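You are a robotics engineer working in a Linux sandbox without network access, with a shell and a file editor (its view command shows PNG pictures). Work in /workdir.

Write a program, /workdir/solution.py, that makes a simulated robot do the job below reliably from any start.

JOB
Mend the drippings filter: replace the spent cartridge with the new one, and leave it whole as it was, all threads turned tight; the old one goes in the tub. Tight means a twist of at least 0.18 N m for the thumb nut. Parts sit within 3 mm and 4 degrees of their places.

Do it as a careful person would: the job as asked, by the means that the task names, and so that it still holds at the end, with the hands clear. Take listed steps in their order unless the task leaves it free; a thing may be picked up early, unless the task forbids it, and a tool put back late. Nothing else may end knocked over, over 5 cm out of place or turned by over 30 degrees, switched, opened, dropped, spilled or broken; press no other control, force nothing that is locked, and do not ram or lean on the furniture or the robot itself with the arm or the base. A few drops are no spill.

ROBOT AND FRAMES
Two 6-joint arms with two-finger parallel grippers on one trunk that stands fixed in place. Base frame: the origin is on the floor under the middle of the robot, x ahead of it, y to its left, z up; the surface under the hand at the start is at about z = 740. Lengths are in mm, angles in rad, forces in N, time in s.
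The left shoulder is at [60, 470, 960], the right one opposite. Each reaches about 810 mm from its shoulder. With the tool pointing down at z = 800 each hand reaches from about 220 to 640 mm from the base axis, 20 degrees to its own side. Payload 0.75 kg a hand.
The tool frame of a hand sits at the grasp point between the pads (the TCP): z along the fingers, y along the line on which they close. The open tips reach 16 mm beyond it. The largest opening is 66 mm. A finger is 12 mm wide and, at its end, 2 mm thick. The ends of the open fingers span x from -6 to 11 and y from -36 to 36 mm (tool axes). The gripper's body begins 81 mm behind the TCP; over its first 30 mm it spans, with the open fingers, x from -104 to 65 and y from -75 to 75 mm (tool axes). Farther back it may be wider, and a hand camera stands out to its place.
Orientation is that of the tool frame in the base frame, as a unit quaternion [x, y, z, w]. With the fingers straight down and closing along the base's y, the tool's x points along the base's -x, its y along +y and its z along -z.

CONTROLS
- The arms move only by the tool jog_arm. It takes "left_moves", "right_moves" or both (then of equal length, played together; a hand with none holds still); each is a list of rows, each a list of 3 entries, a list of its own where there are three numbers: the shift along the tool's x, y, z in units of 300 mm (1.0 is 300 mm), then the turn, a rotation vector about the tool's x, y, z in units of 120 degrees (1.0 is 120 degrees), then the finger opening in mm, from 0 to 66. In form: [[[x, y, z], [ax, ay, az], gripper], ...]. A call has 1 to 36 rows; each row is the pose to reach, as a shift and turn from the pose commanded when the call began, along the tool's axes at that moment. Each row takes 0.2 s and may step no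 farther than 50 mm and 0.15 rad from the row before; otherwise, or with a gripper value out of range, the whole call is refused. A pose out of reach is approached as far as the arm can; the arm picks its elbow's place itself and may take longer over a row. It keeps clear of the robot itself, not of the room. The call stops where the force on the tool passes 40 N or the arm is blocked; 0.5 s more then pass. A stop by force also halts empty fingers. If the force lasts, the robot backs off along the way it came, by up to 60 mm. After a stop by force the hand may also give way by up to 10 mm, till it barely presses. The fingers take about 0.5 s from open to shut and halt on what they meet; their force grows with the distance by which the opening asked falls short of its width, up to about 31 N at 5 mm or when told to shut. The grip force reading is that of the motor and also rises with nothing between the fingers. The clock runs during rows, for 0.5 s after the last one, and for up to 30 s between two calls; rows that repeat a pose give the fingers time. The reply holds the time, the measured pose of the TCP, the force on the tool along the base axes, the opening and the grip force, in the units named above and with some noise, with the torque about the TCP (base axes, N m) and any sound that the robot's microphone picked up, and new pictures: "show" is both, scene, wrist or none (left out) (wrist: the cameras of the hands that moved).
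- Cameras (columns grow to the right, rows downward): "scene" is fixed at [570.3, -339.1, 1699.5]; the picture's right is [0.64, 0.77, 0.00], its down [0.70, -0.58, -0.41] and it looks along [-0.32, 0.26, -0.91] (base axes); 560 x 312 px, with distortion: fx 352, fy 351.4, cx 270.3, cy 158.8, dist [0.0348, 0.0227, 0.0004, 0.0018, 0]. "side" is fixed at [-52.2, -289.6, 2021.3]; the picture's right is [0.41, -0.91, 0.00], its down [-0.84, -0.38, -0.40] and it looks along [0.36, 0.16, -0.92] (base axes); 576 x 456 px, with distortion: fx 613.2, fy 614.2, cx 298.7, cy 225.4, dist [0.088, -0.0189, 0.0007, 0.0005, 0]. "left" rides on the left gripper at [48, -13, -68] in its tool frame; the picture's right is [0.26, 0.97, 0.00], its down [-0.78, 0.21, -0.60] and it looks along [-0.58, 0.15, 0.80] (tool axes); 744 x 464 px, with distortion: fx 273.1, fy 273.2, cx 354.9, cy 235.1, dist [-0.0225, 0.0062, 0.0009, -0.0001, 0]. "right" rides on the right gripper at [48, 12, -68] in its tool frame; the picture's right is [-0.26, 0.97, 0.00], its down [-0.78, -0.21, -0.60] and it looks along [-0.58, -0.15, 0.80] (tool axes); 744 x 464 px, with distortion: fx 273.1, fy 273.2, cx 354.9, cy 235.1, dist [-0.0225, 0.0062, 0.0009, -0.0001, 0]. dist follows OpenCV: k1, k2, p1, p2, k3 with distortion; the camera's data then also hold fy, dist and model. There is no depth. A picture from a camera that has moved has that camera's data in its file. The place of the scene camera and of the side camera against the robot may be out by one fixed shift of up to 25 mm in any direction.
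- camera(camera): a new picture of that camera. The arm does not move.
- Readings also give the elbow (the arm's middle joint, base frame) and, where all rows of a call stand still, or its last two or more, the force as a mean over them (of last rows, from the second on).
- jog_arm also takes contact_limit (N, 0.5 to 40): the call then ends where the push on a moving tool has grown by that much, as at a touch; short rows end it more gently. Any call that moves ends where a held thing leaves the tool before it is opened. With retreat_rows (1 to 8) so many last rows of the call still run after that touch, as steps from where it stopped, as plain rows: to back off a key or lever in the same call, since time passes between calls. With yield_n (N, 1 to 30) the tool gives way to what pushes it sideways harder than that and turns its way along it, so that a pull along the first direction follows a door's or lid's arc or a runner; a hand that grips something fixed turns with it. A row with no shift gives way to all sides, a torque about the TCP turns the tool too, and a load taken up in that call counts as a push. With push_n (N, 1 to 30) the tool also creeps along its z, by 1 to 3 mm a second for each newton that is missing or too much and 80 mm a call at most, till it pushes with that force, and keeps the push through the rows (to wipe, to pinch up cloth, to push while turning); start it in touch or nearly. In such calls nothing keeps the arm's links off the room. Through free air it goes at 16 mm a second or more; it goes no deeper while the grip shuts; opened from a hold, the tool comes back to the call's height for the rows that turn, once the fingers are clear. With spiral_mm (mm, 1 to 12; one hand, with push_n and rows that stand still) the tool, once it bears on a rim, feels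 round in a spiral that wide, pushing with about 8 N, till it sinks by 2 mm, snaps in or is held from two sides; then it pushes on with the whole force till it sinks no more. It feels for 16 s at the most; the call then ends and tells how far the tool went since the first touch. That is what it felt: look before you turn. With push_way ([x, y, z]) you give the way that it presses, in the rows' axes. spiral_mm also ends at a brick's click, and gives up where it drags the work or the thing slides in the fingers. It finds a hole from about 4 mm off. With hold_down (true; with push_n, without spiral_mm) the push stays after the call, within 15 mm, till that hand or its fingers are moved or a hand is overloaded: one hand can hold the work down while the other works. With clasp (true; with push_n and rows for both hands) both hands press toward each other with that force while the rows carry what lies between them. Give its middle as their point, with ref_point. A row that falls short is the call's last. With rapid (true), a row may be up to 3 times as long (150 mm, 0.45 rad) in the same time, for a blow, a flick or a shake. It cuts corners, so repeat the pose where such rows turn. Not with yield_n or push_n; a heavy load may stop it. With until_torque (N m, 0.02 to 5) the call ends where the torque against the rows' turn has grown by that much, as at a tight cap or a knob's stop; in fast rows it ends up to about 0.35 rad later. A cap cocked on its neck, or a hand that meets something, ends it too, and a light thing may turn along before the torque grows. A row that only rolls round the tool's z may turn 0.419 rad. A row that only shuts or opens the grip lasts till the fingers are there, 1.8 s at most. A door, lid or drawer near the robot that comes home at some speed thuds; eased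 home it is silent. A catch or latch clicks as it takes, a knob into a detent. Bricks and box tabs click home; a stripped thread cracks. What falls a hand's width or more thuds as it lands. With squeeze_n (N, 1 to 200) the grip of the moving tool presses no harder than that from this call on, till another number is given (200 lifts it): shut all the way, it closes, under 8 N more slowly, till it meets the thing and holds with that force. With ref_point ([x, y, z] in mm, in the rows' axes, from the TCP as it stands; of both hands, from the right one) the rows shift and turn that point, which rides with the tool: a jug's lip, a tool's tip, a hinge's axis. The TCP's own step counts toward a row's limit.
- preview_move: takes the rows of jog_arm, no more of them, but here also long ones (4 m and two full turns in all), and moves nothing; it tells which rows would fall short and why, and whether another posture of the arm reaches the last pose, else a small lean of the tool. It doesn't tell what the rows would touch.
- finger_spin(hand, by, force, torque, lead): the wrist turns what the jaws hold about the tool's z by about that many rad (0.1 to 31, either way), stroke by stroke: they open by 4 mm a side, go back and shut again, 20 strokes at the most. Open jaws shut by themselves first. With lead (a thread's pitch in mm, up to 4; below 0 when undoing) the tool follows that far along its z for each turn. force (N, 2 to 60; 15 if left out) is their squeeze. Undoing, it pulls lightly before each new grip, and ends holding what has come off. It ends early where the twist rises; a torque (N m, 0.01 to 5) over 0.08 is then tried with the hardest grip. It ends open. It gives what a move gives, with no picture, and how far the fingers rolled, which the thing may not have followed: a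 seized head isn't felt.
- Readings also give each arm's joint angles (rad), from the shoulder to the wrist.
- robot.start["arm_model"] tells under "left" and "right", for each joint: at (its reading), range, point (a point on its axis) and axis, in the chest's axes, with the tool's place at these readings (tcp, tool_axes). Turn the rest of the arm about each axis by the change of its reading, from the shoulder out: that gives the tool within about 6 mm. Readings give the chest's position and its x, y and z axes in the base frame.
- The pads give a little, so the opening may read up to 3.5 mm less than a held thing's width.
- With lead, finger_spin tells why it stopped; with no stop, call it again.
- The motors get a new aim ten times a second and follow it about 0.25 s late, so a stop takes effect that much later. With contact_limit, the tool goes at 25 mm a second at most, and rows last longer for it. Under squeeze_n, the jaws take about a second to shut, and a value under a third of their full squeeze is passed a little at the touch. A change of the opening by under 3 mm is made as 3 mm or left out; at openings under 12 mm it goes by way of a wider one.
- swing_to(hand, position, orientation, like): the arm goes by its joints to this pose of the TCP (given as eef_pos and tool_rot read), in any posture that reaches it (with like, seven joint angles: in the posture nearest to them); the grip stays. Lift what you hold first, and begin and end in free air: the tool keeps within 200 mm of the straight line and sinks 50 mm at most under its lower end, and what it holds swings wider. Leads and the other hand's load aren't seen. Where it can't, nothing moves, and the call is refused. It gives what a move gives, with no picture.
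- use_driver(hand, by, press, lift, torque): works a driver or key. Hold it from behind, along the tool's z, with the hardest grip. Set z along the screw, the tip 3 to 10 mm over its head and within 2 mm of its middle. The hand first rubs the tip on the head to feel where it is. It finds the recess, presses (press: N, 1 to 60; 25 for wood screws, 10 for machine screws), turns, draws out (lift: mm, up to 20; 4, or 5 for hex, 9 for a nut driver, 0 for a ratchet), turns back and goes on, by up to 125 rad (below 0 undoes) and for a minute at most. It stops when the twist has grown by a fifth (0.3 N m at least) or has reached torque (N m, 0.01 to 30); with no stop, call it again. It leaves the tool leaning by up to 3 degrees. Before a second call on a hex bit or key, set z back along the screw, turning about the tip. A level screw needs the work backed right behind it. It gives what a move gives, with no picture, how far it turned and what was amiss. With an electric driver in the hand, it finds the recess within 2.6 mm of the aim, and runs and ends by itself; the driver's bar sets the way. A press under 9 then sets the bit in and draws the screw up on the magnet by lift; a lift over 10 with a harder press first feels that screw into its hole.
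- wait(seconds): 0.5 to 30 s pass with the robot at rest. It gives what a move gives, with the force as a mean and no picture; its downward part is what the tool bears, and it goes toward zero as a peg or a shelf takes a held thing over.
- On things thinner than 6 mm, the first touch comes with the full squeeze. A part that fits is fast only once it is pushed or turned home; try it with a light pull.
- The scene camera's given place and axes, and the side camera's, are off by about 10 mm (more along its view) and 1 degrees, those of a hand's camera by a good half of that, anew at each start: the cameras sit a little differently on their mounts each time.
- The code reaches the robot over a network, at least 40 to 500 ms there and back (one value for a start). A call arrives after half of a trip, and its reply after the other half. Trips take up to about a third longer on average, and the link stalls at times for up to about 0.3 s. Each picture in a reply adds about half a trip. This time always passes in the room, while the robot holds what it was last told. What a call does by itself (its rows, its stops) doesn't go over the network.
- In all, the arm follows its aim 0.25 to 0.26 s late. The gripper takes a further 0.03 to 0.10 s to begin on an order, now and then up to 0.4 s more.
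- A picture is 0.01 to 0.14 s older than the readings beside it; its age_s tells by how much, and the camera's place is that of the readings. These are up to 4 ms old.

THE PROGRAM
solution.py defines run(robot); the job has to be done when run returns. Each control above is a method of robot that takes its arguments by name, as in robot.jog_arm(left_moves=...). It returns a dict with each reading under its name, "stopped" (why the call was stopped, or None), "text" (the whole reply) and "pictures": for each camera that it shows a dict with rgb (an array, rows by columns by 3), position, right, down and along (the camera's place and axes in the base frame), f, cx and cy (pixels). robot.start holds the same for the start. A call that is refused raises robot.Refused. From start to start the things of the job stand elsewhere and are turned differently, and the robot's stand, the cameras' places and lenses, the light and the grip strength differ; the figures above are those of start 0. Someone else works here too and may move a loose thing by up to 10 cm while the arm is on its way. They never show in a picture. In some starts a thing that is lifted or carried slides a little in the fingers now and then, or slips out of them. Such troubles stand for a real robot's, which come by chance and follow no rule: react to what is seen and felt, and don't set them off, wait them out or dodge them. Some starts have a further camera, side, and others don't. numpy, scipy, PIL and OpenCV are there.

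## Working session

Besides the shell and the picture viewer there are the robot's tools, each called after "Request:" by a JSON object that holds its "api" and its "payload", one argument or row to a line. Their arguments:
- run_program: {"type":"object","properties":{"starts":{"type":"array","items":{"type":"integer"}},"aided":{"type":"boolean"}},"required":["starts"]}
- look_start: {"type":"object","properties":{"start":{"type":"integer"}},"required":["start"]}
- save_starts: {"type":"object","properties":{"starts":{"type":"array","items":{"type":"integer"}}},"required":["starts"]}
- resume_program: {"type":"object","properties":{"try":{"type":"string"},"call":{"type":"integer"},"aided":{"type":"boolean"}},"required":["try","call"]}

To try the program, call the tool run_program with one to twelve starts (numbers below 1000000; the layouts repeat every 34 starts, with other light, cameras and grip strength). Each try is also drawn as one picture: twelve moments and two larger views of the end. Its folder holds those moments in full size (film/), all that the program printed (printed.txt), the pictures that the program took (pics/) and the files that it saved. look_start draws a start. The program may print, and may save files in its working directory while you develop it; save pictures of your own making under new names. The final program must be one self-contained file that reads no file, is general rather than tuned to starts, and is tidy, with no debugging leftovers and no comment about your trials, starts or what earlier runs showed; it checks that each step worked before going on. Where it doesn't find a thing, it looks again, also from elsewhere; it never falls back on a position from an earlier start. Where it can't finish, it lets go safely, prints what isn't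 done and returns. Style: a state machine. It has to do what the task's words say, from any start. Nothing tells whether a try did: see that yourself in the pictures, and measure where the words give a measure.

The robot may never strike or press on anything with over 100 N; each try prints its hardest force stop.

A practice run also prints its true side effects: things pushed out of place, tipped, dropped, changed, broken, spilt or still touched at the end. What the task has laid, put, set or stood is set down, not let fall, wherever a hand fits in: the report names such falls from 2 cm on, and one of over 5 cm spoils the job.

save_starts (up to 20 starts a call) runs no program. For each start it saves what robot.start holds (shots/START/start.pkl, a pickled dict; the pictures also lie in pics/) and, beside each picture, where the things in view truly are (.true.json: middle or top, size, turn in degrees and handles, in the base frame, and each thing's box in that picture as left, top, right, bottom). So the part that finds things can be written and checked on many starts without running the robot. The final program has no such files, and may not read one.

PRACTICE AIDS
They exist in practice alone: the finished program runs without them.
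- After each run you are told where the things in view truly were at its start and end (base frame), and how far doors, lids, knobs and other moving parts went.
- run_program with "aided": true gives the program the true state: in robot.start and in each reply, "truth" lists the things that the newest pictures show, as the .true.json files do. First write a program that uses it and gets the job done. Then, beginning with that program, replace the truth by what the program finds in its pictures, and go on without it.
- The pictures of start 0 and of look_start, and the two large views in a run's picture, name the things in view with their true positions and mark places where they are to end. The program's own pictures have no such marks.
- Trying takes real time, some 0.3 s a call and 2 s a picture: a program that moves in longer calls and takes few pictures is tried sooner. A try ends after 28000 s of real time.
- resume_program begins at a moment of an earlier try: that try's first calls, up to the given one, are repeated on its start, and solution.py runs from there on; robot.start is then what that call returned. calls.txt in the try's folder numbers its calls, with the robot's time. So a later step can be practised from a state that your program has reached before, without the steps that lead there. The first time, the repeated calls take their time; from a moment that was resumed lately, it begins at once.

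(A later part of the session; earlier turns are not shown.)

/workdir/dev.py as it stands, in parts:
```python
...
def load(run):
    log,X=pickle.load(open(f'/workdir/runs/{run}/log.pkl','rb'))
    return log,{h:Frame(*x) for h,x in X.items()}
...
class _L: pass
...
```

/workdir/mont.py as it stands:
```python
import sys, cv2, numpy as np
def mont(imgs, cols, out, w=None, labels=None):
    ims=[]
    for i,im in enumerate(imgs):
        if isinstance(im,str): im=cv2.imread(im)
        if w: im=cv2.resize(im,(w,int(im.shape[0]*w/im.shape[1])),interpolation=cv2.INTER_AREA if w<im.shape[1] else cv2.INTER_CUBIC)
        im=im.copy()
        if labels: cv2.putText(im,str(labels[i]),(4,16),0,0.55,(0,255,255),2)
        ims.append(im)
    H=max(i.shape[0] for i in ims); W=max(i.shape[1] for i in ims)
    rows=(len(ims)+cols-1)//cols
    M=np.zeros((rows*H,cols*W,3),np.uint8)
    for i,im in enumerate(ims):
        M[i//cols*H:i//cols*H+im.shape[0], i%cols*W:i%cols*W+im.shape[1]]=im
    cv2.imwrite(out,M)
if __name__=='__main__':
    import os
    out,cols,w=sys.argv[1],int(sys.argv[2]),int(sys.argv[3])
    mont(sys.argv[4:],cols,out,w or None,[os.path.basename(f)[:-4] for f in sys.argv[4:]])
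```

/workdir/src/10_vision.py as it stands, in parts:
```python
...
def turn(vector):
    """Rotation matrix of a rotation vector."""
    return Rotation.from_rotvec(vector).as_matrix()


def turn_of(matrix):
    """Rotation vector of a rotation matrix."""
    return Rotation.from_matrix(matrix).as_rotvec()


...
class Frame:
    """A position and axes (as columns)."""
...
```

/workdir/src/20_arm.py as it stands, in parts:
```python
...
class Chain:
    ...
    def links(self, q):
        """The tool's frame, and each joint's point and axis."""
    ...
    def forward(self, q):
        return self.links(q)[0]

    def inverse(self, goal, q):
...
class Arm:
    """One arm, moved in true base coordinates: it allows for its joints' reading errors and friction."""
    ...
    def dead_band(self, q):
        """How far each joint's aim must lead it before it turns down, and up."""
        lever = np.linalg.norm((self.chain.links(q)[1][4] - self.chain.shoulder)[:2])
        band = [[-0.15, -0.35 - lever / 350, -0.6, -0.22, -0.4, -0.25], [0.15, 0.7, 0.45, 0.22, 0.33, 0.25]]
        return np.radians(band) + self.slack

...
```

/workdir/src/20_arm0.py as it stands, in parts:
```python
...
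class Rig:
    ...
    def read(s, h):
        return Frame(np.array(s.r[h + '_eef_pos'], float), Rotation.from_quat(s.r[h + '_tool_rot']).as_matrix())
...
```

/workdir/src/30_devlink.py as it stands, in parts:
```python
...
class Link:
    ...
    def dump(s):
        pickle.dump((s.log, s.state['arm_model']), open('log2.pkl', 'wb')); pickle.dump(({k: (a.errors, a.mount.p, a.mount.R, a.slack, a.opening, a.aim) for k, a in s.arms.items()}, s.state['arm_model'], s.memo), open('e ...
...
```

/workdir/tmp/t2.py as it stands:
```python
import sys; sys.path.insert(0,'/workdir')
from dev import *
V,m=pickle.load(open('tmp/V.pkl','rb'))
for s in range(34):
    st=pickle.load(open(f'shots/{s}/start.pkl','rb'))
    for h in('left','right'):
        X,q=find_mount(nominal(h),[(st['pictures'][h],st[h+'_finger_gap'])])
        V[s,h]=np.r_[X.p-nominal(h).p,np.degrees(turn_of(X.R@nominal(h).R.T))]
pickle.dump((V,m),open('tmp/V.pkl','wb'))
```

```bash
cd /workdir && cat dev.py; cat t2.py; python t2.py; ls runs; ls runs/020*; cat shots/0/pics/000_scene.true.json | head -60
```

```text
import pickle, glob, json, sys
exec(open('/workdir/src/10_vision.py').read())
np.set_printoptions(suppress=True,linewidth=170,precision=2)
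from mont import mont
def nominal(h):
    s = 1 if h=='right' else -1
    R=np.array([[-s*0.2565,0.9665,0],[-0.7755,-s*0.2058,-0.597],[-0.577,-s*0.1531,0.8022]])
    return Frame(np.array([47.7,s*12.5,-67.8]), turn(turn_of(R.T)))
def readframe(r,h): return Frame(np.array(r[h+'_eef_pos'],float), Rotation.from_quat(r[h+'_tool_rot']).as_matrix())
def hidefingers(view,tool,gap):
    for s in(-1,1):
        for b in FINGER_BODIES: view.hide(finger_points(b,gap,s)@tool.R.T+tool.p)
def draw(view,items,scale=2,crop=None,gamma=0.7):
    im=np.clip(255*(view.rgb[:,:,::-1]/255.)**gamma,0,255).astype(np.uint8)
    im=cv2.resize(im,None,fx=scale,fy=scale,interpolation=cv2.INTER_CUBIC)
    for it in items:
        shape,place=it[:2]
        P,_=shape.outline(place,view,it[2] if len(it)>2 else ())
        u=view.project(P); u=u[view.shows(u)]
        for x,y in (u+0.5)*scale-0.5: cv2.circle(im,(int(round(x*4)),int(round(y*4))),3,(0,255,0),-1,cv2.LINE_AA,2)
    if crop is not None:
        c=(view.project(crop[0])*scale).astype(int); r=crop[1]*scale
        im=cv2.copyMakeBorder(im,2000,2000,2000,2000,cv2.BORDER_CONSTANT)[c[1]+2000-r:c[1]+2000+r,c[0]+2000-r:c[0]+2000+r]
    return im
def load(run):
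    log,X=pickle.load(open(f'/workdir/runs/{run}/log.pkl','rb'))
    return log,{h:Frame(*x) for h,x in X.items()}
def handviews(run):
    log,X=load(run); out=[]
    for i,(tag,r,cmd) in enumerate(log):
        if tag in('pic left','pic right'):
            h=tag[4:]
            if h not in X: continue
            T=readframe(r,h); v=View(r['pictures'][h],T@X[h]); hidefingers(v,T,r[h+'_finger_gap'])
            v.h=h; v.r=r; v.T=T; v.X=X[h]; v.i=i+1; v.cmd=Frame(*cmd[h]); out.append(v)
    return out
def rzmap(pairs,solid,rs,zs,blur=0):
    """edge score over (r,z) for (view,place) pairs"""
    acc=np.zeros((len(zs),len(rs))); cnt=acc.copy()
    ang=np.linspace(0,2*np.pi,48,endpoint=False); 
    for view,pl in pairs:
        u,v=across(pl.a); rad=np.cos(ang)[:,None]*u+np.sin(ang)[:,None]*v; tan=np.cos(ang)[:,None]*v-np.sin(ang)[:,None]*u
        P=pl.p+zs[:,None,None,None]*pl.a+rs[None,:,None,None]*rad
        pix,n=view.normals(P,np.broadcast_to(tan,P.shape))
        ok=view.shows(pix)&~solid.covers(pl,P.reshape(-1,3),view.frame.p,-0.3).reshape(P.shape[:-1])
        g=np.sqrt(((view.sample(view.tone,pix+0.5*n)-view.sample(view.tone,pix-0.5*n))**2).mean(-1))
        acc+=(np.sqrt(g)*ok).sum(-1); cnt+=ok.sum(-1)
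    return acc/np.maximum(cnt,0.05*cnt.max())
def showmap(M,rs,zs,px=8):
    k=px*(rs[1]-rs[0]); im=cv2.applyColorMap((255*np.clip((M-np.percentile(M,5))/(M.max()-np.percentile(M,5)),0,1)).astype(np.uint8)[::-1],cv2.COLORMAP_INFERNO)
    im=cv2.resize(im,None,fx=k,fy=k,interpolation=cv2.INTER_CUBIC)
    for r in range(0,80,10):
        x=int((r-rs[0])*px+k/2); cv2.line(im,(x,0),(x,8),(0,255,0)); cv2.putText(im,str(r),(x,20),0,0.4,(0,255,0))
    for z in range(-200,200,10):
        y=int((zs[-1]-z)*px+k/2); cv2.line(im,(0,y),(8,y),(0,255,0)); cv2.putText(im,str(z),(10,y+4),0,0.4,(0,255,0))
    return im
def shape_ba(shape,pairs,free,iters=6,reach=2,others=None):
    """free: list of (edge index, 0 for r or 1 for z); walls keep their numbers"""
    places=[p for _,p in pairs]
    for it in range(iters):
        n=len(free); H=np.eye(n)*0.01; b=np.zeros(n); keep=[]; shares=np.zeros((len(shape.edges),2))
        for k,(view,_) in enumerate(pairs):
            pl=places[k]; P,Tn=shape.outline(pl,view,others[k] if others else ()); pix,nr=view.normals(P,Tn); s=view.shows(pix); P,pix,nr,Tn=P[s],pix[s],nr[s],Tn[s]
            z=(P-pl.p)@pl.a; rad=P-pl.p-z[:,None]*pl.a; r=np.linalg.norm(rad,axis=1); rad/=r[:,None]
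            ids=[(abs(r-e[0])<1e-3)&(abs(z-e[1])<1e-3)&(abs(Tn@pl.a)<0.5) for e in shape.edges]
            off,sl=view.find_edges(pix,nr,reach); w=sl**2/(sl**2+EDGE_SLOPE**2)*(view.edge_score(pix+nr*off[:,None],nr,0.8)>0.08)/(1+(off/0.7)**2)**2
            for j,m in enumerate(ids): shares[j]+=(w[m].sum(),m.sum())
            u,v=across(pl.a); mv=list(np.eye(3))+[np.cross(u,P-pl.p),np.cross(v,P-pl.p)]+[ids[e][:,None]*(pl.a if c else rad) for e,c in free]
            J=np.array([((view.project(P+1e-3*m)-pix)*nr).sum(1)*1e3 for m in mv]).T
            N=J.T@(J*w[:,None]); g=J.T@(w*off); N[:5,:5]+=np.diag([.01,.01,.01,100,100])
            Ai=np.linalg.inv(N[:5,:5]); H+=N[5:,5:]-N[5:,:5]@Ai@N[:5,5:]; b+=g[5:]-N[5:,:5]@Ai@g[:5]; keep.append((Ai,N[:5,5:],g[:5],u,v))
        d=np.clip(np.linalg.solve(H,b),-1,1); E=[list(e) for e in shape.edges]
        for (e,c),x in zip(free,d): E[e][c]+=x
        shape=Shape(tuple(tuple(e) for e in E),shape.walls,shape.solids)
        for k,(Ai,B,g,u,v) in enumerate(keep):
            s=Ai@(g-B@d); places[k]=Axis(places[k].p+s[:3],turn(s[3]*u+s[4]*v)@places[k].a)
    print('edges',[(round(float(r),2),round(float(z),2),'%.2f/%d'%(a/max(b,1),b)) for (r,z),(a,b) in zip(shape.edges,shares)])
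    return shape,places
exec(open('/workdir/src/20_arm.py').read())
class _L: pass
def views2(run):
    log,model=pickle.load(open(f'/workdir/runs/{run}/log2.pkl','rb')); out=[]
    for i,(name,h,st,arms) in enumerate(log):
        for cam,pic in (st.get('pictures') or {}).items():
            if cam not in('left','right'): continue
            l=_L(); l.state=dict(st,arm_model=model); a=Arm(l,cam); a.errors=arms[cam][0]; a.mount=Frame(*arms[cam][1:3])
            T=a.tool; v=View(pic,T@a.mount); hidefingers(v,T,a.gap); v.T=T; v.h=cam; v.i=i+1; v.r=st; v.X=a.mount; out.append(v)
    return out
import json,glob,numpy as np
for n in range(34):
    T={}
    for f in glob.glob(f'shots/{n}/pics/*.true.json'):
        d=json.load(open(f)); d=d if isinstance(d,list) else d.get('things',d.get('truth'))
        for t in d:
            if 'centre' in t: T[t['name']]=t
    def s(k): 
        return '%4d,%4d'%tuple(T[k]['centre'][:2]) if k in T else '    -    '
    f=np.array((T.get('filter lid') or T.get('drippings crock'))['centre'][:2]); d=lambda p,sg:np.linalg.norm(p-[60,470*sg])
    c=np.array(T['new cartridge']['centre'][:2]) if 'new cartridge' in T else f*np.nan
    print('%2d F %4d,%4d L%3d R%3d'%(n,*f,d(f,1),d(f,-1)),'C',s('new cartridge'),'L%3.0f R%3.0f'%(d(c,1),d(c,-1)),'tub',s('tub'),'leaf',s('drippings filter leaflet'),T.get('drippings filter leaflet',{}).get('yaw'),'feed',s('label feeder'))
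 0 F  397,  43 L543 R613 C  396,-121 L680 R484 tub  355,-305 leaf     -     None feed     -    
 1 F  489,  89 L573 R704 C  317, -32 L564 R508 tub     -     leaf     -     None feed  423, 600
 2 F  357,  52 L512 R600 C  338,-135 L666 R435 tub  383,-277 leaf  603, -66 -87.0 feed     -    
 3 F  412,  47 L550 R625 C  379,-171 L716 R437 tub  358,-333 leaf     -     None feed  373, 650
 4 F  300, -41 L564 R491 C  480,  60 L587 R676 tub  353,-284 leaf     -     None feed     -    
 5 F  305, -70 L592 R469 C  498,  73 L591 R698 tub  398,-280 leaf     -     None feed     -    
 6 F  431,  64 L549 R650 C  378,-136 L684 R461 tub     -     leaf     -     None feed     -    
 7 F  385, 102 L490 R657 C  499, -94 L715 R578 tub  340,-158 leaf     -     None feed     -    
 8 F  360, -16 L571 R544 C  485, 145 L535 R748 tub  403,-223 leaf     -     None feed     -    
 9 F  444, 151 L499 R730 C  473, -40 L656 R596 tub  517,-208 leaf     -     None feed  423, 650
10 F  419, 157 L476 R722 C  425,-111 L686 R512 tub  351,-293 leaf     -     None feed     -    
11 F  348,  30 L525 R577 C  544,  -7 L680 R670 tub  358,-203 leaf     -     None feed     -    
12 F  398, 119 L487 R679 C  421,-105 L679 R513 tub  280,-168 leaf     -     None feed     -    
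13 F  333,  49 L501 R586 C  537, -94 L739 R607 tub  341,-332 leaf     -     None feed     -    
14 F  321,  68 L479 R597 C  318,-110 L635 R443 tub  396,-332 leaf  591,  65 -108.0 feed     -    
15 F  359,  52 L513 R601 C  470, -90 L694 R559 tub  333,-238 leaf     -     None feed     -    
16 F  314, 123 L430 R645 C  316, -87 L613 R461 tub  446,-333 leaf     -     None feed     -    
17 F  298,  26 L503 R550 C  451,-169 L749 R493 tub  398,-367 leaf     -     None feed     -    
18 F  372, 113 L474 R661 C  426, -86 L666 R530 tub  367,-248 leaf  645,  38 -98.0 feed     -    
19 F  329, -36 L573 R510 C  433,-167 L738 R481 tub  467,-306 leaf     -     None feed     -    
20 F  327,  57 L491 R590 C  474,   4 L623 R629 tub  351,-240 leaf     -     None feed     -    
21 F  446,  56 L566 R652 C  518, -92 L725 R594 tub     -     leaf     -     None feed     -    
22 F  448, 128 L517 R712 C  551, -18 L692 R667 tub  388,-220 leaf     -     None feed     -    
23 F  318,  49 L493 R579 C  345,-167 L698 R416 tub  520,-243 leaf     -     None feed     -    
24 F  301, -71 L592 R466 C  501, -53 L684 R607 tub  370,-333 leaf     -     None feed     -    
25 F  367,  87 L490 R636 C  445, -73 L666 R553 tub  334,-251 leaf  650, -56 -99.0 feed     -    
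26 F  455, -54 L656 R573 C  356, 136 L446 R674 tub  258,-275 leaf     -     None feed     -    
27 F  363,  21 L541 R576 C  306,-126 L645 R423 tub  401,-314 leaf  662, -83 -90.0 feed     -    
28 F  388,  56 L528 R619 C  549, -69 L728 R632 tub  385,-154 leaf     -     None feed     -    
29 F  410,  28 L563 R608 C  240, -30 L531 R475 tub  523,-302 leaf     -     None feed     -    
30 F  458,  64 L568 R666 C  576, -84 L757 R644 tub  425,-321 leaf     -     None feed     -    
31 F  421,  59 L547 R640 C  555,  13 L674 R692 tub  451,-244 leaf     -     None feed     -    
32 F  432,  55 L557 R643 C  459,-177 L760 R495 tub  318,-360 leaf     -     None feed  423, 600
33 F  414,   9 L581 R595 C  487,-218 L810 R496 tub  397,-335 leaf     -     None feed  373, 600
003_start0
004_start0
005_start0
005_start12
005_start16
005_start20
005_start5
005_start7
006_start0
006_start16
007_start0
008_start0
009_start0
010_start0
011_start0
012_start0
013_start0
014_start0
015_start0
016_start0
017_start0
018_start0
019_start0
020_start0
020_start1
020_start12
020_start26
020_start33
020_start5
runs/020_start0:
calls.txt
end.pkl
film
film.png
log.txt
log2.pkl
pics
printed.txt
solution.py

runs/020_start1:
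calls.txt
end.pkl
film
film.png
log.txt
log2.pkl
pics
printed.txt
solution.py

runs/020_start12:
calls.txt
end.pkl
film
film.png
log.txt
log2.pkl
pics
printed.txt
solution.py

runs/020_start26:
calls.txt
end.pkl
film
film.png
log.txt
log2.pkl
pics
printed.txt
solution.py

runs/020_start33:
calls.txt
end.pkl
film
film.png
log.txt
log2.pkl
pics
printed.txt
solution.py

runs/020_start5:
calls.txt
end.pkl
film
film.png
log.txt
log2.pkl
pics
printed.txt
solution.py
{"time_s": 0.0, "things": [{"name": "drippings crock", "centre": [397.0, 43.0, 816.0], "size": [127.0, 127.0, 152.0], "yaw": -112.0, "tilt": 0, "foot_top_z": [740.0, 892.0], "box": [314, 154, 365, 200]}, {"name": "new cartridge", "centre": [396.0, -121.0, 757.0], "size": [53.0, 51.0, 34.0], "yaw": -10.0, "tilt": 0, "foot_top_z": [740.0, 774.0], "box": [283, 203, 303, 226]}, {"name": "hopper sleeve", "centre": [397.0, 43.0, 875.0], "size": [109.0, 109.0, 110.0], "yaw": -112.0, "tilt": 0, "foot_top_z": [820.0, 930.0], "box": [320, 151, 366, 189]}, {"name": "strainer basket", "centre": [397.0, 43.0, 918.0], "size": [117.0, 117.0, 28.0], "yaw": -112.0, "tilt": 0, "foot_top_z": [904.0, 933.0], "box": [324, 148, 371, 173]}, {"name": "filter lid", "centre": [397.0, 43.0, 945.0], "size": [116.0, 116.0, 39.0], "yaw": -112.0, "tilt": 0, "foot_top_z": [925.0, 965.0], "box": [325, 129, 375, 173]}, {"name": "scrap", "top": [355.0, -305.0, 744.0], "size": [124.0, 114.0], "yaw": -113.0}, {"name": "tub", "centre": [355.0, -305.0, 760.0], "size": [130.0, 120.0, 40.0], "yaw": -113.0, "tilt": 0, "foot_top_z": [740.0, 780.0], "box": [198, 217, 258, 278]}]}
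```

View /workdir/start0/pics/000_scene.png

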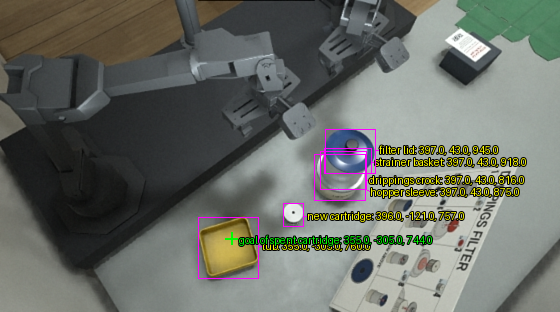

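View /workdir/start0/pics/000_left.png

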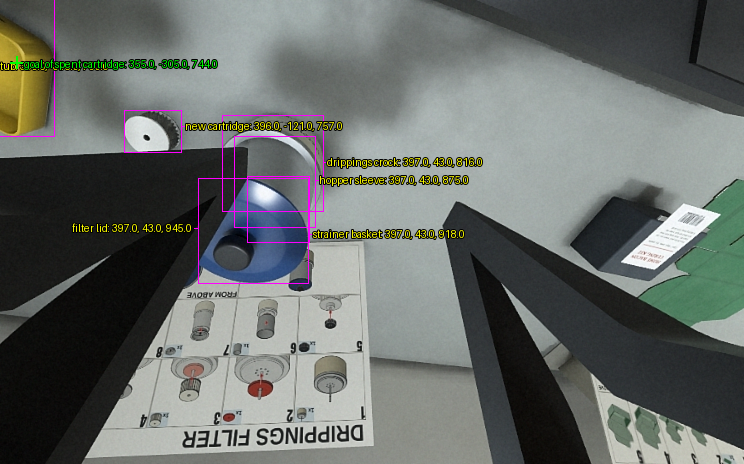

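```bash
cd /workdir && cat > t3.py <<'EOF'
exec(open('dev.py').read())
def data(run,hand):
    log,model=pickle.load(open(f'runs/{run}/log2.pkl','rb')); end=pickle.load(open(f'runs/{run}/end.pkl','rb'))
    out=[]; prev=None
    for i,(name,h,st,arms) in enumerate(log):
        l=_L(); l.state=dict(st,arm_model=model); a=Arm(l,hand); q=a.q
        if h==hand:
            aim=log[i+1][3][hand][5] if i+1<len(log) else end[0][hand][5]
            out.append(dict(q=q,aim=aim,q0=prev,aim0=arms[hand][5],stopped=st['stopped'],kw=arms[hand][6],raw=np.array(st[hand+'_joint angles'])[a.chain.used]))
        prev=q
    return a,out
def trueaim(ch,aim,e):
    F=ch.forward(aim); c=np.array([300,0,1000.]); R=turn(e[3:]); 
    return ch.inverse(Frame(c+R@(F.p-c)+e[:3],R@F.R),aim)
def jac(ch,aim):
    tool,P,A=ch.links(aim); J=np.vstack([np.cross(A,tool.p-P).T,A.T]); c=np.array([300,0,1000.])
    G=np.eye(6); G[:3,3:]=np.cross(np.eye(3),tool.p-c).T
    return np.linalg.solve(J,G)
if __name__=='__main__':
  for s in (0,1,5,12,26,33):
    for hand in('left','right'):
        a,D=data(f'020_start{s}',hand); ch=a.chain
        rows=[];y=[];js=[]
        for d in D[1:]:
            if d['stopped']: print('stopped',d['stopped'])
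            mv=d['q']-d['q0']; G=jac(ch,d['aim']); band=a.dead_band(d['q'])
            for j in range(6):
                if abs(mv[j])>0.004:
                    w=int(mv[j]>0); r=np.zeros(18); r[:6]=-G[j]; r[6+6*w+j]=1
                    rows.append(r); y.append(d['aim'][j]-d['q'][j]-band[w,j]); js.append(j)
        A=np.array(rows);y=np.array(y);js=np.array(js)
        def fit(cols):
            pr=np.r_[[0.002/10]*3,[0.002/0.03]*3,[0.002/0.01]*12][cols]
            w=np.ones(len(y))
            for it in range(6):
                x=np.linalg.lstsq(np.vstack([A[:,cols]*w[:,None],np.diag(pr)]),np.r_[y*w,np.zeros(len(cols))],rcond=None)[0]; r=y-A[:,cols]@x; w=1/np.sqrt(1+(r/0.003)**2)
            return x,np.degrees([np.sqrt(np.mean(r[js==j]**2)) for j in range(6)])
        x,r=fit(list(range(18))); x2,r2=fit(list(range(6,18)))
        print(s,hand[0],'raw',np.degrees([np.sqrt(np.mean(y[js==j]**2)) for j in range(6)]),'band',r2,'E+band',r,'\n      E',x[:3],np.degrees(x[3:6]),'lo',np.degrees(x[6:12]),'hi',np.degrees(x[12:]))
EOF
python t3.py
```

```text
0 l raw [0.33 0.29 0.42 0.54 0.32 0.34] band [0.18 0.29 0.42 0.28 0.29 0.27] E+band [0.13 0.25 0.4  0.17 0.27 0.21] 
      E [0.32 0.53 9.3 ] [-0.7  -0.48  0.05] lo [ 0.02 -0.73 -0.44  0.15  0.46  0.04] hi [ 0.   -0.68 -0.47 -0.29  0.25 -0.22]
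0 r raw [0.42 0.33 0.43 0.79 0.31 0.52] band [0.22 0.32 0.42 0.37 0.29 0.42] E+band [0.13 0.25 0.31 0.2  0.22 0.26] 
      E [-0.45  0.87 10.84] [ 1.07 -0.18  0.08] lo [ 0.02 -0.33 -0.72  0.5   0.54 -0.05] hi [-0.05 -0.41 -0.78  0.13  0.35 -0.27]
1 l raw [0.58 0.72 0.52 1.25 0.38 0.51] band [0.16 0.31 0.47 0.18 0.31 0.36] E+band [0.14 0.24 0.45 0.17 0.29 0.2 ] 
      E [ 0.65 -0.17 -2.16] [ 0.73 -0.8   0.01] lo [ 0.04 -0.51 -0.32  0.4   0.33  0.11] hi [-0.02 -0.78 -0.59 -0.2  -0.02  0.05]
1 r raw [0.31 0.33 0.5  0.83 0.35 0.5 ] band [0.18 0.32 0.51 0.37 0.32 0.39] E+band [0.12 0.3  0.48 0.22 0.33 0.21] 
      E [ 0.5   0.59 10.59] [ 0.93 -0.58  0.07] lo [-0.03 -0.48 -0.58  0.22  0.41 -0.06] hi [ 0.03 -0.64 -0.73 -0.18  0.18 -0.12]
5 l raw [0.29 0.47 0.61 0.65 0.43 0.35] band [0.19 0.43 0.56 0.33 0.37 0.31] E+band [0.13 0.4  0.55 0.18 0.37 0.22] 
      E [-0.04  0.94 11.21] [-0.79 -0.62  0.11] lo [ 0.03 -0.74 -0.45  0.03  0.77  0.16] hi [-0.   -0.79 -0.76 -0.5   0.49 -0.2 ]
5 r raw [0.15 0.32 0.46 0.23 0.39 0.25] band [0.15 0.28 0.4  0.15 0.32 0.2 ] E+band [0.13 0.25 0.39 0.14 0.3  0.18] 
      E [ 0.63 -0.36  6.64] [ 0.33 -0.71 -0.1 ] lo [ 0.03 -0.59 -0.1  -0.01  0.32  0.19] hi [ 0.   -0.82 -0.33 -0.33 -0.   -0.09]
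12 l raw [0.24 0.23 0.34 0.66 0.27 0.46] band [0.14 0.22 0.3  0.42 0.21 0.38] E+band [0.11 0.19 0.29 0.19 0.21 0.2 ] 
      E [-0.98  0.87 10.12] [-0.7  -0.41 -0.15] lo [-0.   -0.78 -0.32  0.24  0.49 -0.01] hi [-0.03 -0.83 -0.52 -0.2   0.29 -0.31]
12 r raw [0.39 0.33 0.51 0.73 0.35 0.45] band [0.19 0.31 0.52 0.26 0.31 0.35] E+band [0.14 0.26 0.42 0.19 0.28 0.26] 
      E [ 0.59  0.03 10.2 ] [ 0.89 -0.44 -0.11] lo [-0.   -0.45 -0.36  0.12  0.41  0.08] hi [ 0.03 -0.64 -0.51 -0.16  0.13 -0.02]
26 l raw [0.63 0.44 0.37 1.   0.33 0.66] band [0.41 0.43 0.38 0.51 0.28 0.56] E+band [0.15 0.41 0.32 0.22 0.26 0.22] 
      E [-0.47  1.02 12.2 ] [-1.05 -0.72 -0.17] lo [-0.07 -0.94 -0.42  0.12  0.37 -0.17] hi [ 0.05 -1.06 -0.43 -0.07  0.12 -0.34]
26 r raw [0.12 0.43 0.5  0.29 0.36 0.27] band [0.12 0.42 0.42 0.26 0.31 0.24] E+band [0.1  0.34 0.31 0.18 0.26 0.24] 
      E [ 0.9  -0.23  8.33] [ 0.42 -0.79 -0.06] lo [ 0.02 -0.7  -0.51 -0.07  0.61  0.04] hi [ 0.02 -0.73 -0.69 -0.37  0.28 -0.18]
33 l raw [0.57 0.75 0.35 1.33 0.31 0.68] band [0.2  0.3  0.33 0.23 0.25 0.44] E+band [0.12 0.27 0.32 0.22 0.22 0.22] 
      E [ 1.13 -0.05 -2.16] [ 0.67 -0.78  0.09] lo [ 0.05 -0.58 -0.39  0.31  0.18  0.21] hi [-0.01 -0.61 -0.35 -0.15 -0.12 -0.05]
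33 r raw [0.16 0.27 0.44 0.39 0.32 0.28] band [0.13 0.28 0.45 0.25 0.31 0.25] E+band [0.12 0.22 0.4  0.14 0.29 0.2 ] 
      E [0.84 0.14 9.05] [ 0.67 -0.87 -0.16] lo [ 0.02 -0.73 -0.32  0.11  0.24  0.23] hi [ 0.02 -0.79 -0.35 -0.34  0.03  0.05]
```

```bash
cd /workdir && cat > t4.py <<'EOF'
exec(open('t3.py').read().split("if __name__")[0])
def tau(ch,q):
    tool,P,A=ch.links(q); out=np.zeros(6)
    for j0,c,m in ((1,(P[1]+P[2])/2,0.8),(2,(P[2]+P[4])/2,0.7),(4,tool.p-120*tool.R[:,2],0.9)):
        out[:j0+1]+=-m*9.81e-3*np.cross(A,c-P)[:j0+1,2]
    return out
R=[]
for si,s in enumerate((0,1,5,12,26,33)):
    for hi,hand in enumerate(('left','right')):
        a,D=data(f'020_start{s}',hand); ch=a.chain
        for d in D[1:]:
            mv=d['q']-d['q0']; G=jac(ch,d['aim']); t=tau(ch,d['q']); n=len(d['kw'][hand+'_moves'])
            for j in range(6):
                if abs(mv[j])>0.002: R.append((2*si+hi,j,np.sign(mv[j]),t[j],abs(mv[j]),n,d['aim'][j]-d['q'][j],*G[j]))
R=np.array(R); pickle.dump(R,open('tmp/R.pkl','wb'))
arm,j,w,t,mv,n,y=R[:,:7].T; G=R[:,7:]; arm=arm.astype(int); j=j.astype(int)
def fit(feats,perarm):
    nf=len(feats); cols=72+6*nf+72*len(perarm); A=np.zeros((len(y),cols)); i=np.arange(len(y))
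    for k in range(6): A[i,6*arm+k]=-G[:,k]
    for k,f in enumerate(feats): A[i,72+6*k+j]=f
    for k,f in enumerate(perarm): A[i,72+6*nf+72*k+6*arm+j]=f
    pr=np.r_[np.tile([0.002/15]*3+[0.002/0.03]*3,12),[1e-3]*(6*nf),[0.002/0.004]*(72*len(perarm))]; W=np.ones(len(y))
    for it in range(6):
        x=np.linalg.solve(A.T@(A*W[:,None])+np.diag(pr**2),A.T@(W*y)); r=y-A@x; W=1/(1+(r/0.004)**2)
    print('rms',np.degrees([np.sqrt(np.mean(r[j==k]**2)) for k in range(6)]),'med',np.degrees([1.48*np.median(abs(r[j==k])) for k in range(6)]))
    for k in range(nf): print('   f',k,np.round(np.degrees(x[72+6*k:78+6*k]),3))
    for k in range(len(perarm)): print('   sd',k,np.degrees(x[72+6*nf+72*k:][:72].reshape(12,6).std(0)))
    return x,r
one=np.ones(len(y))
print([ (np.round(t[j==k].min(),2),np.round(t[j==k].max(),2)) for k in range(6)])
fit([one,w],[one,w])
fit([one,w,t,w*abs(t)],[one,w])
big=np.minimum(mv/0.1,1)
x,r=fit([one,w,t,w*abs(t),w*big,big],[one,w])
print(x[:72].reshape(12,6)*[1,1,1,57.3,57.3,57.3])
for k in range(6):
    print(k,[ '%.2f±%.2f'%(np.degrees(np.mean((r*w)[m])),np.degrees(np.std(r[m]))) for lo,hi in((0,.005),(.005,.01),(.01,.02),(.02,.05),(.05,.1),(.1,.3),(.3,9)) for m in [(j==k)&(mv>lo)&(mv<=hi)] if m.sum()>3])
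EOF
python t4.py
```

```text
[(np.float64(0.0), np.float64(0.0)), (np.float64(1.45), np.float64(8.33)), (np.float64(3.12), np.float64(3.98)), (np.float64(-0.25), np.float64(0.26)), (np.float64(-0.02), np.float64(0.31)), (np.float64(0.0), np.float64(0.0))]
rms [0.13 0.42 0.41 0.18 0.28 0.23] med [0.11 0.32 0.29 0.16 0.24 0.22]
   f 0 [ 0.05 -1.27 -0.61 -0.07  0.36 -0.01]
   f 1 [ 0.14  1.08  0.46 -0.01  0.23  0.14]
   sd 0 [0.   0.13 0.12 0.13 0.13 0.11]
   sd 1 [0.03 0.08 0.06 0.04 0.03 0.04]
rms [0.13 0.29 0.39 0.16 0.27 0.22] med [0.11 0.2  0.29 0.14 0.24 0.21]
   f 0 [ 0.02 -0.13 -0.01  0.02 -0.   -0.05]
   f 1 [ 0.14  0.52  0.41 -0.02  0.23  0.15]
   f 2 [ 0.   -0.18 -0.1  -0.92 -0.51  0.  ]
   f 3 [ 0.    0.09  0.01  0.32 -0.07  0.  ]
   sd 0 [0.   0.12 0.12 0.12 0.11 0.1 ]
   sd 1 [0.03 0.05 0.06 0.04 0.03 0.04]
rms [0.13 0.29 0.39 0.15 0.27 0.21] med [0.11 0.2  0.28 0.14 0.24 0.19]
   f 0 [ 0.03 -0.16 -0.02  0.02 -0.02 -0.04]
   f 1 [ 0.13  0.5   0.38 -0.04  0.19  0.1 ]
   f 2 [ 0.   -0.18 -0.1  -0.78 -0.49  0.  ]
   f 3 [ 0.    0.09 -0.    0.25 -0.03  0.  ]
   f 4 [0.05 0.08 0.14 0.17 0.07 0.16]
   f 5 [ 0.01  0.05 -0.    0.04  0.07 -0.  ]
   sd 0 [0.   0.13 0.13 0.1  0.11 0.1 ]
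   sd 1 [0.03 0.05 0.06 0.04 0.03 0.04]
[[ 0.65 -0.01 10.19 -0.9  -0.73  0.04]
 [-0.27  1.36 11.49  1.26 -0.43  0.1 ]
 [ 0.89 -0.11 -2.68  0.74 -0.97 -0.03]
 [ 0.35  1.01 11.32  1.12 -0.75  0.07]
 [-0.33 -0.09 12.01 -1.11 -0.73  0.02]
 [ 0.16  0.22  8.16  0.61 -0.88 -0.04]
 [-1.    0.23  9.79 -0.82 -0.51 -0.22]
 [ 0.44  0.6  10.64  1.1  -0.58 -0.04]
 [-0.39  0.68 12.89 -1.16 -0.9  -0.17]
 [ 1.1   0.78  8.39  0.69 -0.88 -0.05]
 [ 1.22 -0.3  -1.78  0.57 -0.88  0.07]
 [ 0.91  0.83  9.75  0.87 -1.   -0.17]]
0 ['-0.03±0.15', '0.02±0.11', '0.01±0.11', '-0.01±0.13', '-0.01±0.09', '0.00±0.12', '0.05±0.18']
1 ['-0.12±0.47', '0.01±0.20', '0.02±0.21', '-0.01±0.21', '-0.07±0.45', '-0.20±0.49', '0.04±0.21']
2 ['-0.13±0.52', '0.00±0.32', '-0.02±0.33', '-0.00±0.36', '0.00±0.37', '-0.06±0.47', '0.08±0.40']
3 ['-0.00±0.14', '0.01±0.14', '0.03±0.17', '0.05±0.26', '0.01±0.15', '0.00±0.16']
4 ['-0.04±0.29', '-0.00±0.17', '0.01±0.25', '-0.01±0.27', '0.02±0.31', '-0.05±0.25', '0.03±0.25']
5 ['-0.02±0.22', '0.00±0.20', '0.01±0.20', '-0.00±0.22', '-0.07±0.30', '-0.01±0.18', '-0.00±0.18']
```

```bash
cd /workdir && cat >> t4.py <<'EOF'
# autocorrelation of residuals between successive records of the same arm and joint
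for k in range(6):
    out=[]
    for same in (1,-1):
      for lo,hi in((0,.01),(.01,.03),(.03,9)):
        a=[];b=[]
        for ar in range(12):
            i=np.where((arm==ar)&(j==k))[0]
            m=(w[i[1:]]*w[i[:-1]]==same)&(mv[i[1:]]>lo)&(mv[i[1:]]<=hi)
            a+=list(np.clip(r[i[1:]][m],-.012,.012)); b+=list(np.clip(r[i[:-1]][m],-.012,.012))
        out.append('%5.2f(%3d)'%(np.corrcoef(a,b)[0,1] if len(a)>5 else 0,len(a)))
    print(k,*out)
for s in (0,1,5,12,26,33):
    st=pickle.load(open(f'shots/{s}/start.pkl','rb'))
    print(s,[st[h+k] for h in('left','right') for k in('_eef_pos','_tool_rot')])
EOF
python t4.py | tail -12
cat > t5.py <<'EOF'
exec(open('t3.py').read().split("if __name__")[0])
a,D=data('020_start0','left'); ch=a.chain
e=np.r_[0.65,0,10.2,np.radians([-.9,-.73,0.04])]
for d in D[1:40]:
    t=trueaim(ch,d['aim'],e); print(len(d['kw']['left_moves']),'mv',np.degrees(d['q']-d['q0']),'lead',np.degrees(t-d['q']),'raw-q',np.degrees(d['raw']-d['q']))
EOF
python t5.py
```

```text
0  0.09(125)  0.00( 75) -0.04( 71)  0.21(137)  0.10(192) -0.01( 96)
1 -0.05( 97)  0.22(100)  0.22( 88)  0.07( 74)  0.33(213)  0.15(283)
2  0.62( 63)  0.26( 76)  0.28(237)  0.09( 51)  0.30(112)  0.17(367)
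3 -0.02(137)  0.15( 16) -0.16( 41)  0.11(228)  0.13( 55) -0.17( 29)
4  0.17( 62)  0.31( 96)  0.14(191)  0.10( 59)  0.15(151)  0.12(331)
5  0.24(151)  0.07( 96) -0.07( 82)  0.16(133)  0.16(195)  0.24(102)
0 [[271.6, 102.4, 1073.3], [0.0, 1.0, 0.004, -0.003], [265.7, -116.9, 1073.2], [-0.001, 1.0, -0.005, -0.003]]
1 [[319.5, 726.0, 1063.2], [-0.001, 1.0, -0.011, -0.013], [263.9, -120.2, 1074.1], [-0.001, 1.0, -0.004, -0.003]]
5 [[280.2, 76.2, 1093.9], [0.001, 1.0, 0.005, -0.003], [357.0, -218.1, 1073.6], [-0.001, 1.0, -0.003, -0.004]]
12 [[260.5, 128.8, 1117.4], [0.0, 1.0, 0.004, -0.003], [281.4, -69.0, 1072.4], [-0.002, 1.0, -0.005, -0.003]]
26 [[275.8, 91.7, 1072.9], [0.0, 1.0, 0.006, -0.003], [356.3, -219.4, 1073.8], [-0.001, 1.0, -0.004, -0.004]]
33 [[365.5, 669.2, 1061.9], [-0.001, 1.0, -0.01, -0.016], [314.6, -163.3, 1101.6], [-0.001, 1.0, -0.004, -0.003]]
1 mv [ 0.01 -0.04  0.06 -0.   -0.02  0.01] lead [-0.39 -1.73 -0.26  0.27  0.42 -0.41] raw-q [-0.02 -0.09  0.02  0.04 -0.09 -0.03]
15 mv [-11.58  44.08 -57.86   0.87  13.98  32.56] lead [-0.14 -0.13 -1.42  0.09  0.64 -0.01] raw-q [-0.02 -0.16  0.18  0.03 -0.03  0.01]
3 mv [ 0.09 -1.    4.64 -0.01 -3.64  0.04] lead [ 0.07 -3.02  0.46 -0.33 -0.45 -0.08] raw-q [ 0.01 -0.02  0.   -0.08  0.12 -0.03]
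1 mv [ 0.1   0.94 -1.35 -0.19  0.12  0.05] lead [ 0.03 -0.16 -1.21 -0.15  0.75 -0.12] raw-q [-0.03  0.12 -0.25 -0.05  0.17  0.03]
4 mv [ 0.71 -0.95 -0.06 -0.16  1.38  0.68] lead [ 0.08 -2.77  0.24  0.08  0.11 -0.08] raw-q [-0.06  0.04  0.04  0.11 -0.01 -0.07]
4 mv [-1.43 -1.65  5.36  0.06 -4.02 -1.55] lead [-0.17 -2.6   0.04 -0.02 -0.22 -0.34] raw-q [-0.01  0.15 -0.1   0.05  0.11 -0.01]
4 mv [ 1.01  2.51 -4.8   0.07  2.38  1.05] lead [ 0.08 -0.26 -0.79 -0.08  0.26 -0.03] raw-q [ 0.01  0.1  -0.23  0.09  0.26  0.03]
1 mv [ 0.01  0.05 -0.1   0.    0.05  0.01] lead [ 0.07 -0.31 -0.69 -0.08  0.21 -0.04] raw-q [ 0.01  0.16 -0.25  0.09  0.2   0.02]
14 mv [ 28.52 -34.65  56.38 -20.77 -37.77  14.36] lead [ 0.63 -1.98  0.04 -0.56 -0.21  0.4 ] raw-q [-0.03  0.03 -0.14  0.12 -0.07 -0.13]
3 mv [ 0.39  0.27  2.68 -0.41 -2.86  1.3 ] lead [ 0.23  0.15 -0.21 -0.59 -0.01  0.2 ] raw-q [-0.03  0.05 -0.07  0.07  0.04 -0.05]
1 mv [ 0.16  0.35 -0.6  -0.3   0.49  0.  ] lead [ 0.17 -0.11 -0.88 -0.3   0.39  0.2 ] raw-q [-0.02 -0.01 -0.09 -0.02  0.24 -0.06]
1 mv [ 0.26  0.27 -1.25  0.5   1.1  -0.26] lead [ 0.09 -0.08 -0.74 -0.27  0.11 -0.13] raw-q [ 0.07  0.01 -0.05 -0.06 -0.    0.03]
3 mv [-1.56 -0.47  0.92 -0.04 -1.28 -1.6 ] lead [ 0.24 -1.92  0.06 -0.37 -0.03  0.45] raw-q [ 0.03  0.02  0.06 -0.02 -0.1   0.02]
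3 mv [ 1.33 -0.21  0.81 -0.43  0.05  2.02] lead [ 0.11 -1.7   0.2  -0.34 -0.07  0.12] raw-q [-0.04  0.    0.06 -0.05  0.02  0.12]
1 mv [ 0.14 -0.01  0.04 -0.23  0.08  0.32] lead [-0.03 -1.69  0.16 -0.12 -0.15 -0.19] raw-q [-0.06  0.01  0.01  0.06 -0.06 -0.14]
18 mv [ -7.03  37.16 -68.08  21.36  46.52 -96.67] lead [ 0.16 -0.3  -0.71  0.12  0.17 -0.16] raw-q [-0.02 -0.02  0.08  0.02 -0.05  0.04]
3 mv [ 0.03 -1.71  6.15 -0.02 -4.66 -0.15] lead [ 0.13 -2.88  0.41 -0.26 -0.26 -0.02] raw-q [-0.05  0.09  0.    0.04  0.03  0.08]
3 mv [-0.66 -2.27  4.37  0.   -2.09 -0.66] lead [-0.08 -2.68  0.09 -0.27 -0.12  0.13] raw-q [ 0.04  0.01 -0.07  0.04 -0.    0.05]
3 mv [ 0.4   0.84  0.44 -0.07 -0.59  1.03] lead [ 0.25 -0.42 -0.52 -0.22 -0.05 -0.06] raw-q [-0.02  0.09 -0.22 -0.01  0.07 -0.07]
4 mv [ 0.88  0.28 -3.32 -0.17  2.36  0.67] lead [ 0.23 -0.24 -0.81 -0.06  0.41  0.05] raw-q [ 0.02  0.04 -0.   -0.01  0.06  0.06]
4 mv [-1.1   1.04  0.23  0.28 -0.72 -1.59] lead [-0.26 -0.69  0.44  0.12 -0.67 -0.06] raw-q [-0.09  0.09 -0.12  0.06  0.03  0.05]
1 mv [-0.01  0.    0.03 -0.   -0.04 -0.01] lead [-0.25 -0.7   0.41  0.12 -0.63 -0.05] raw-q [-0.08  0.08 -0.15  0.06  0.07  0.06]
10 mv [ -9.05 -11.62  19.57   0.07 -33.71  40.73] lead [-0.16 -2.59  0.27 -0.11 -0.35  0.21] raw-q [-0.03  0.01 -0.01 -0.02 -0.02  0.01]
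3 mv [ 0.12 -0.12  2.88 -0.23 -2.46  0.29] lead [ 0.03 -2.79  0.75  0.15 -0.94 -0.09] raw-q [-0.03  0.02  0.03  0.04 -0.03 -0.05]
3 mv [ 0.73 -0.37  1.89 -0.33 -1.52  0.79] lead [ 0.16 -2.59  0.03  0.12 -0.42  0.04] raw-q [-0.08  0.1  -0.19  0.09  0.06 -0.04]
4 mv [-1.26  1.28 -3.45  1.06  2.13 -1.42] lead [-0.12 -0.3  -0.73 -0.06  0.11 -0.37] raw-q [-0.02  0.03  0.05  0.   -0.07  0.06]
4 mv [ 1.65 -1.71  4.37 -1.21 -2.89  1.8 ] lead [ 0.17 -2.37 -0.26 -0.01 -0.07  0.09] raw-q [ 0.05  0.01 -0.02 -0.05  0.02  0.04]
3 mv [-1.03 -0.56  0.61  0.91 -0.21 -1.09] lead [-0.01 -2.71  0.22 -0.11  0.14 -0.31] raw-q [-0.01  0.06 -0.23  0.01  0.17 -0.08]
1 mv [-0.08 -0.01 -0.03  0.07  0.16 -0.06] lead [ 0.07 -2.7   0.24 -0.18 -0.03 -0.26] raw-q [-0.04  0.06 -0.09 -0.06  0.01 -0.02]
10 mv [ -3.57  19.39 -37.6   -0.19  43.57  -0.37] lead [-0.05 -0.12 -1.19 -0.17  0.58 -0.12] raw-q [ 0.04 -0.14  0.21  0.02 -0.18  0.01]
3 mv [ 0.08 -1.93  6.32 -0.12 -4.35 -0.08] lead [ 0.17 -2.76  0.27 -0.   -0.44 -0.06] raw-q [ 0.07  0.14 -0.21 -0.03  0.16 -0.03]
3 mv [-0.28 -0.09 -0.1  -0.02  1.27 -0.06] lead [-0.11 -3.37  0.54  0.   -0.5   0.  ] raw-q [ 0.01 -0.01 -0.   -0.02 -0.02  0.04]
3 mv [-0.16  0.89 -2.73 -0.06  0.9  -0.03] lead [-0.24 -0.01 -1.23  0.06  0.34 -0.51] raw-q [-0.    0.14 -0.08  0.04  0.11 -0.05]
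3 mv [ 0.33 -1.7   4.88  0.15 -3.1   0.11] lead [ 0.3  -3.06  0.54 -0.1  -0.62  0.32] raw-q [ 0.07  0.01 -0.03 -0.05  0.    0.07]
3 mv [ 0.01 -1.96  2.39  0.11 -0.46  0.4 ] lead [-0.02 -2.92  0.44 -0.19 -0.61 -0.08] raw-q [ 0.06 -0.04  0.05 -0.05 -0.05 -0.15]
1 mv [-0.01 -0.09  0.16 -0.   -0.06 -0.01] lead [-0.02 -2.83  0.28 -0.19 -0.54 -0.08] raw-q [ 0.07 -0.    0.   -0.05 -0.05 -0.15]
11 mv [ -1.12 -26.93  44.89  -0.2  -33.3   -0.35] lead [-0.27 -2.21  0.26  0.07 -0.63 -0.33] raw-q [-0.02 -0.    0.03  0.04  0.02  0.02]
3 mv [ 0.15  0.3   2.76 -0.13 -3.29  0.29] lead [-0.11 -0.13  0.04  0.19 -0.14 -0.13] raw-q [-0.05 -0.02  0.02  0.11  0.04 -0.09]
3 mv [ 0.14  1.25 -3.01  0.11  1.73 -0.11] lead [ 0.06  0.08 -1.12  0.07  0.51  0.3 ] raw-q [-0.02  0.05 -0.06 -0.11  0.09  0.01]
```

```bash
cd /workdir && cat > t5.py <<'EOF'
exec(open('t3.py').read().split("if __name__")[0])
for s in (0,5):
  for hand in ('left','right'):
    a,D=data(f'020_start{s}',hand); ch=a.chain
    E=np.array([np.r_[ch.forward(d['raw']).p-ch.forward(d['q']).p,np.degrees(turn_of(ch.forward(d['raw']).R@ch.forward(d['q']).R.T))] for d in D])
    print(np.round(E.mean(0),3),np.round(E.std(0),3))
log,model=pickle.load(open('runs/019_start0/log2.pkl','rb'))
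for name,h,st,arms in log:
    if st['pictures']:
        p=st['pictures'][h]; print({k:v for k,v in p.items() if k!='rgb'}); print(st['text']); break
EOF
python t5.py
```

```text
[0.08 0.01 0.03 0.   0.02 0.  ] [0.25 0.29 0.37 0.06 0.07 0.07]
[ 0.21 -0.17  0.09 -0.01 -0.01 -0.02] [0.24 0.26 0.4  0.06 0.07 0.07]
[ 0.06  0.12 -0.06  0.01 -0.02 -0.  ] [0.24 0.27 0.32 0.06 0.07 0.07]
[-0.02 -0.   -0.09 -0.01  0.01 -0.01] [0.24 0.27 0.32 0.06 0.06 0.06]
{'position': array([441.5,  34.1, 965. ]), 'right': array([-0.11, -0.99,  0.01]), 'down': array([-0.81,  0.1 ,  0.58]), 'along': array([-0.58,  0.06, -0.81]), 'f': 273.1, 'cx': 354.9, 'cy': 235.1, 'fy': 273.2, 'dist': array([-0.02,  0.01,  0.  , -0.  ,  0.  ]), 'model': 'radial', 'age_s': 0.013}
time_s: 348.2
left_eef_pos: [393.2, 38.4, 896.1]
left_tool_rot: [0.983, -0.184, 0.011, 0.003]
left_wrist_force: [6.2, -8.1, 12.2]
left_mean force: [6.05, -8.09, 12.93]
left_ft_torque: [0.32, 0.08, 0.05]
left_finger_gap: 25.8
left_grasp_force: 31.0
left_joint angles: [0.918, 0.733, 0.0, 0.997, -0.01, 1.393, -2.594]
left_elbow: [208.9, 275.1, 1143.0]
right_eef_pos: [275.8, -304.5, 1091.3]
right_tool_rot: [-0.26, 0.965, 0.006, 0.004]
right_wrist_force: [0.0, 0.5, 0.7]
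right_mean force: [0.19, -0.23, 0.0]
right_ft_torque: [-0.01, 0.0, -0.02]
right_finger_gap: 65.9
right_grasp_force: 0.0
right_joint angles: [0.648, -0.291, 0.0, 1.773, 0.009, 1.648, 0.12]
right_elbow: [37.0, -487.9, 1264.1]
left joints allow a turn about the tool's z of: [0.349, -5.585]
chest position: [-0.0, -0.1, 960.1]
chest axes: [[1.0, 0.0, 0.0001], [0.0, 1.0, 0.0001], [-0.0001, -0.0001, 1.0]]
```

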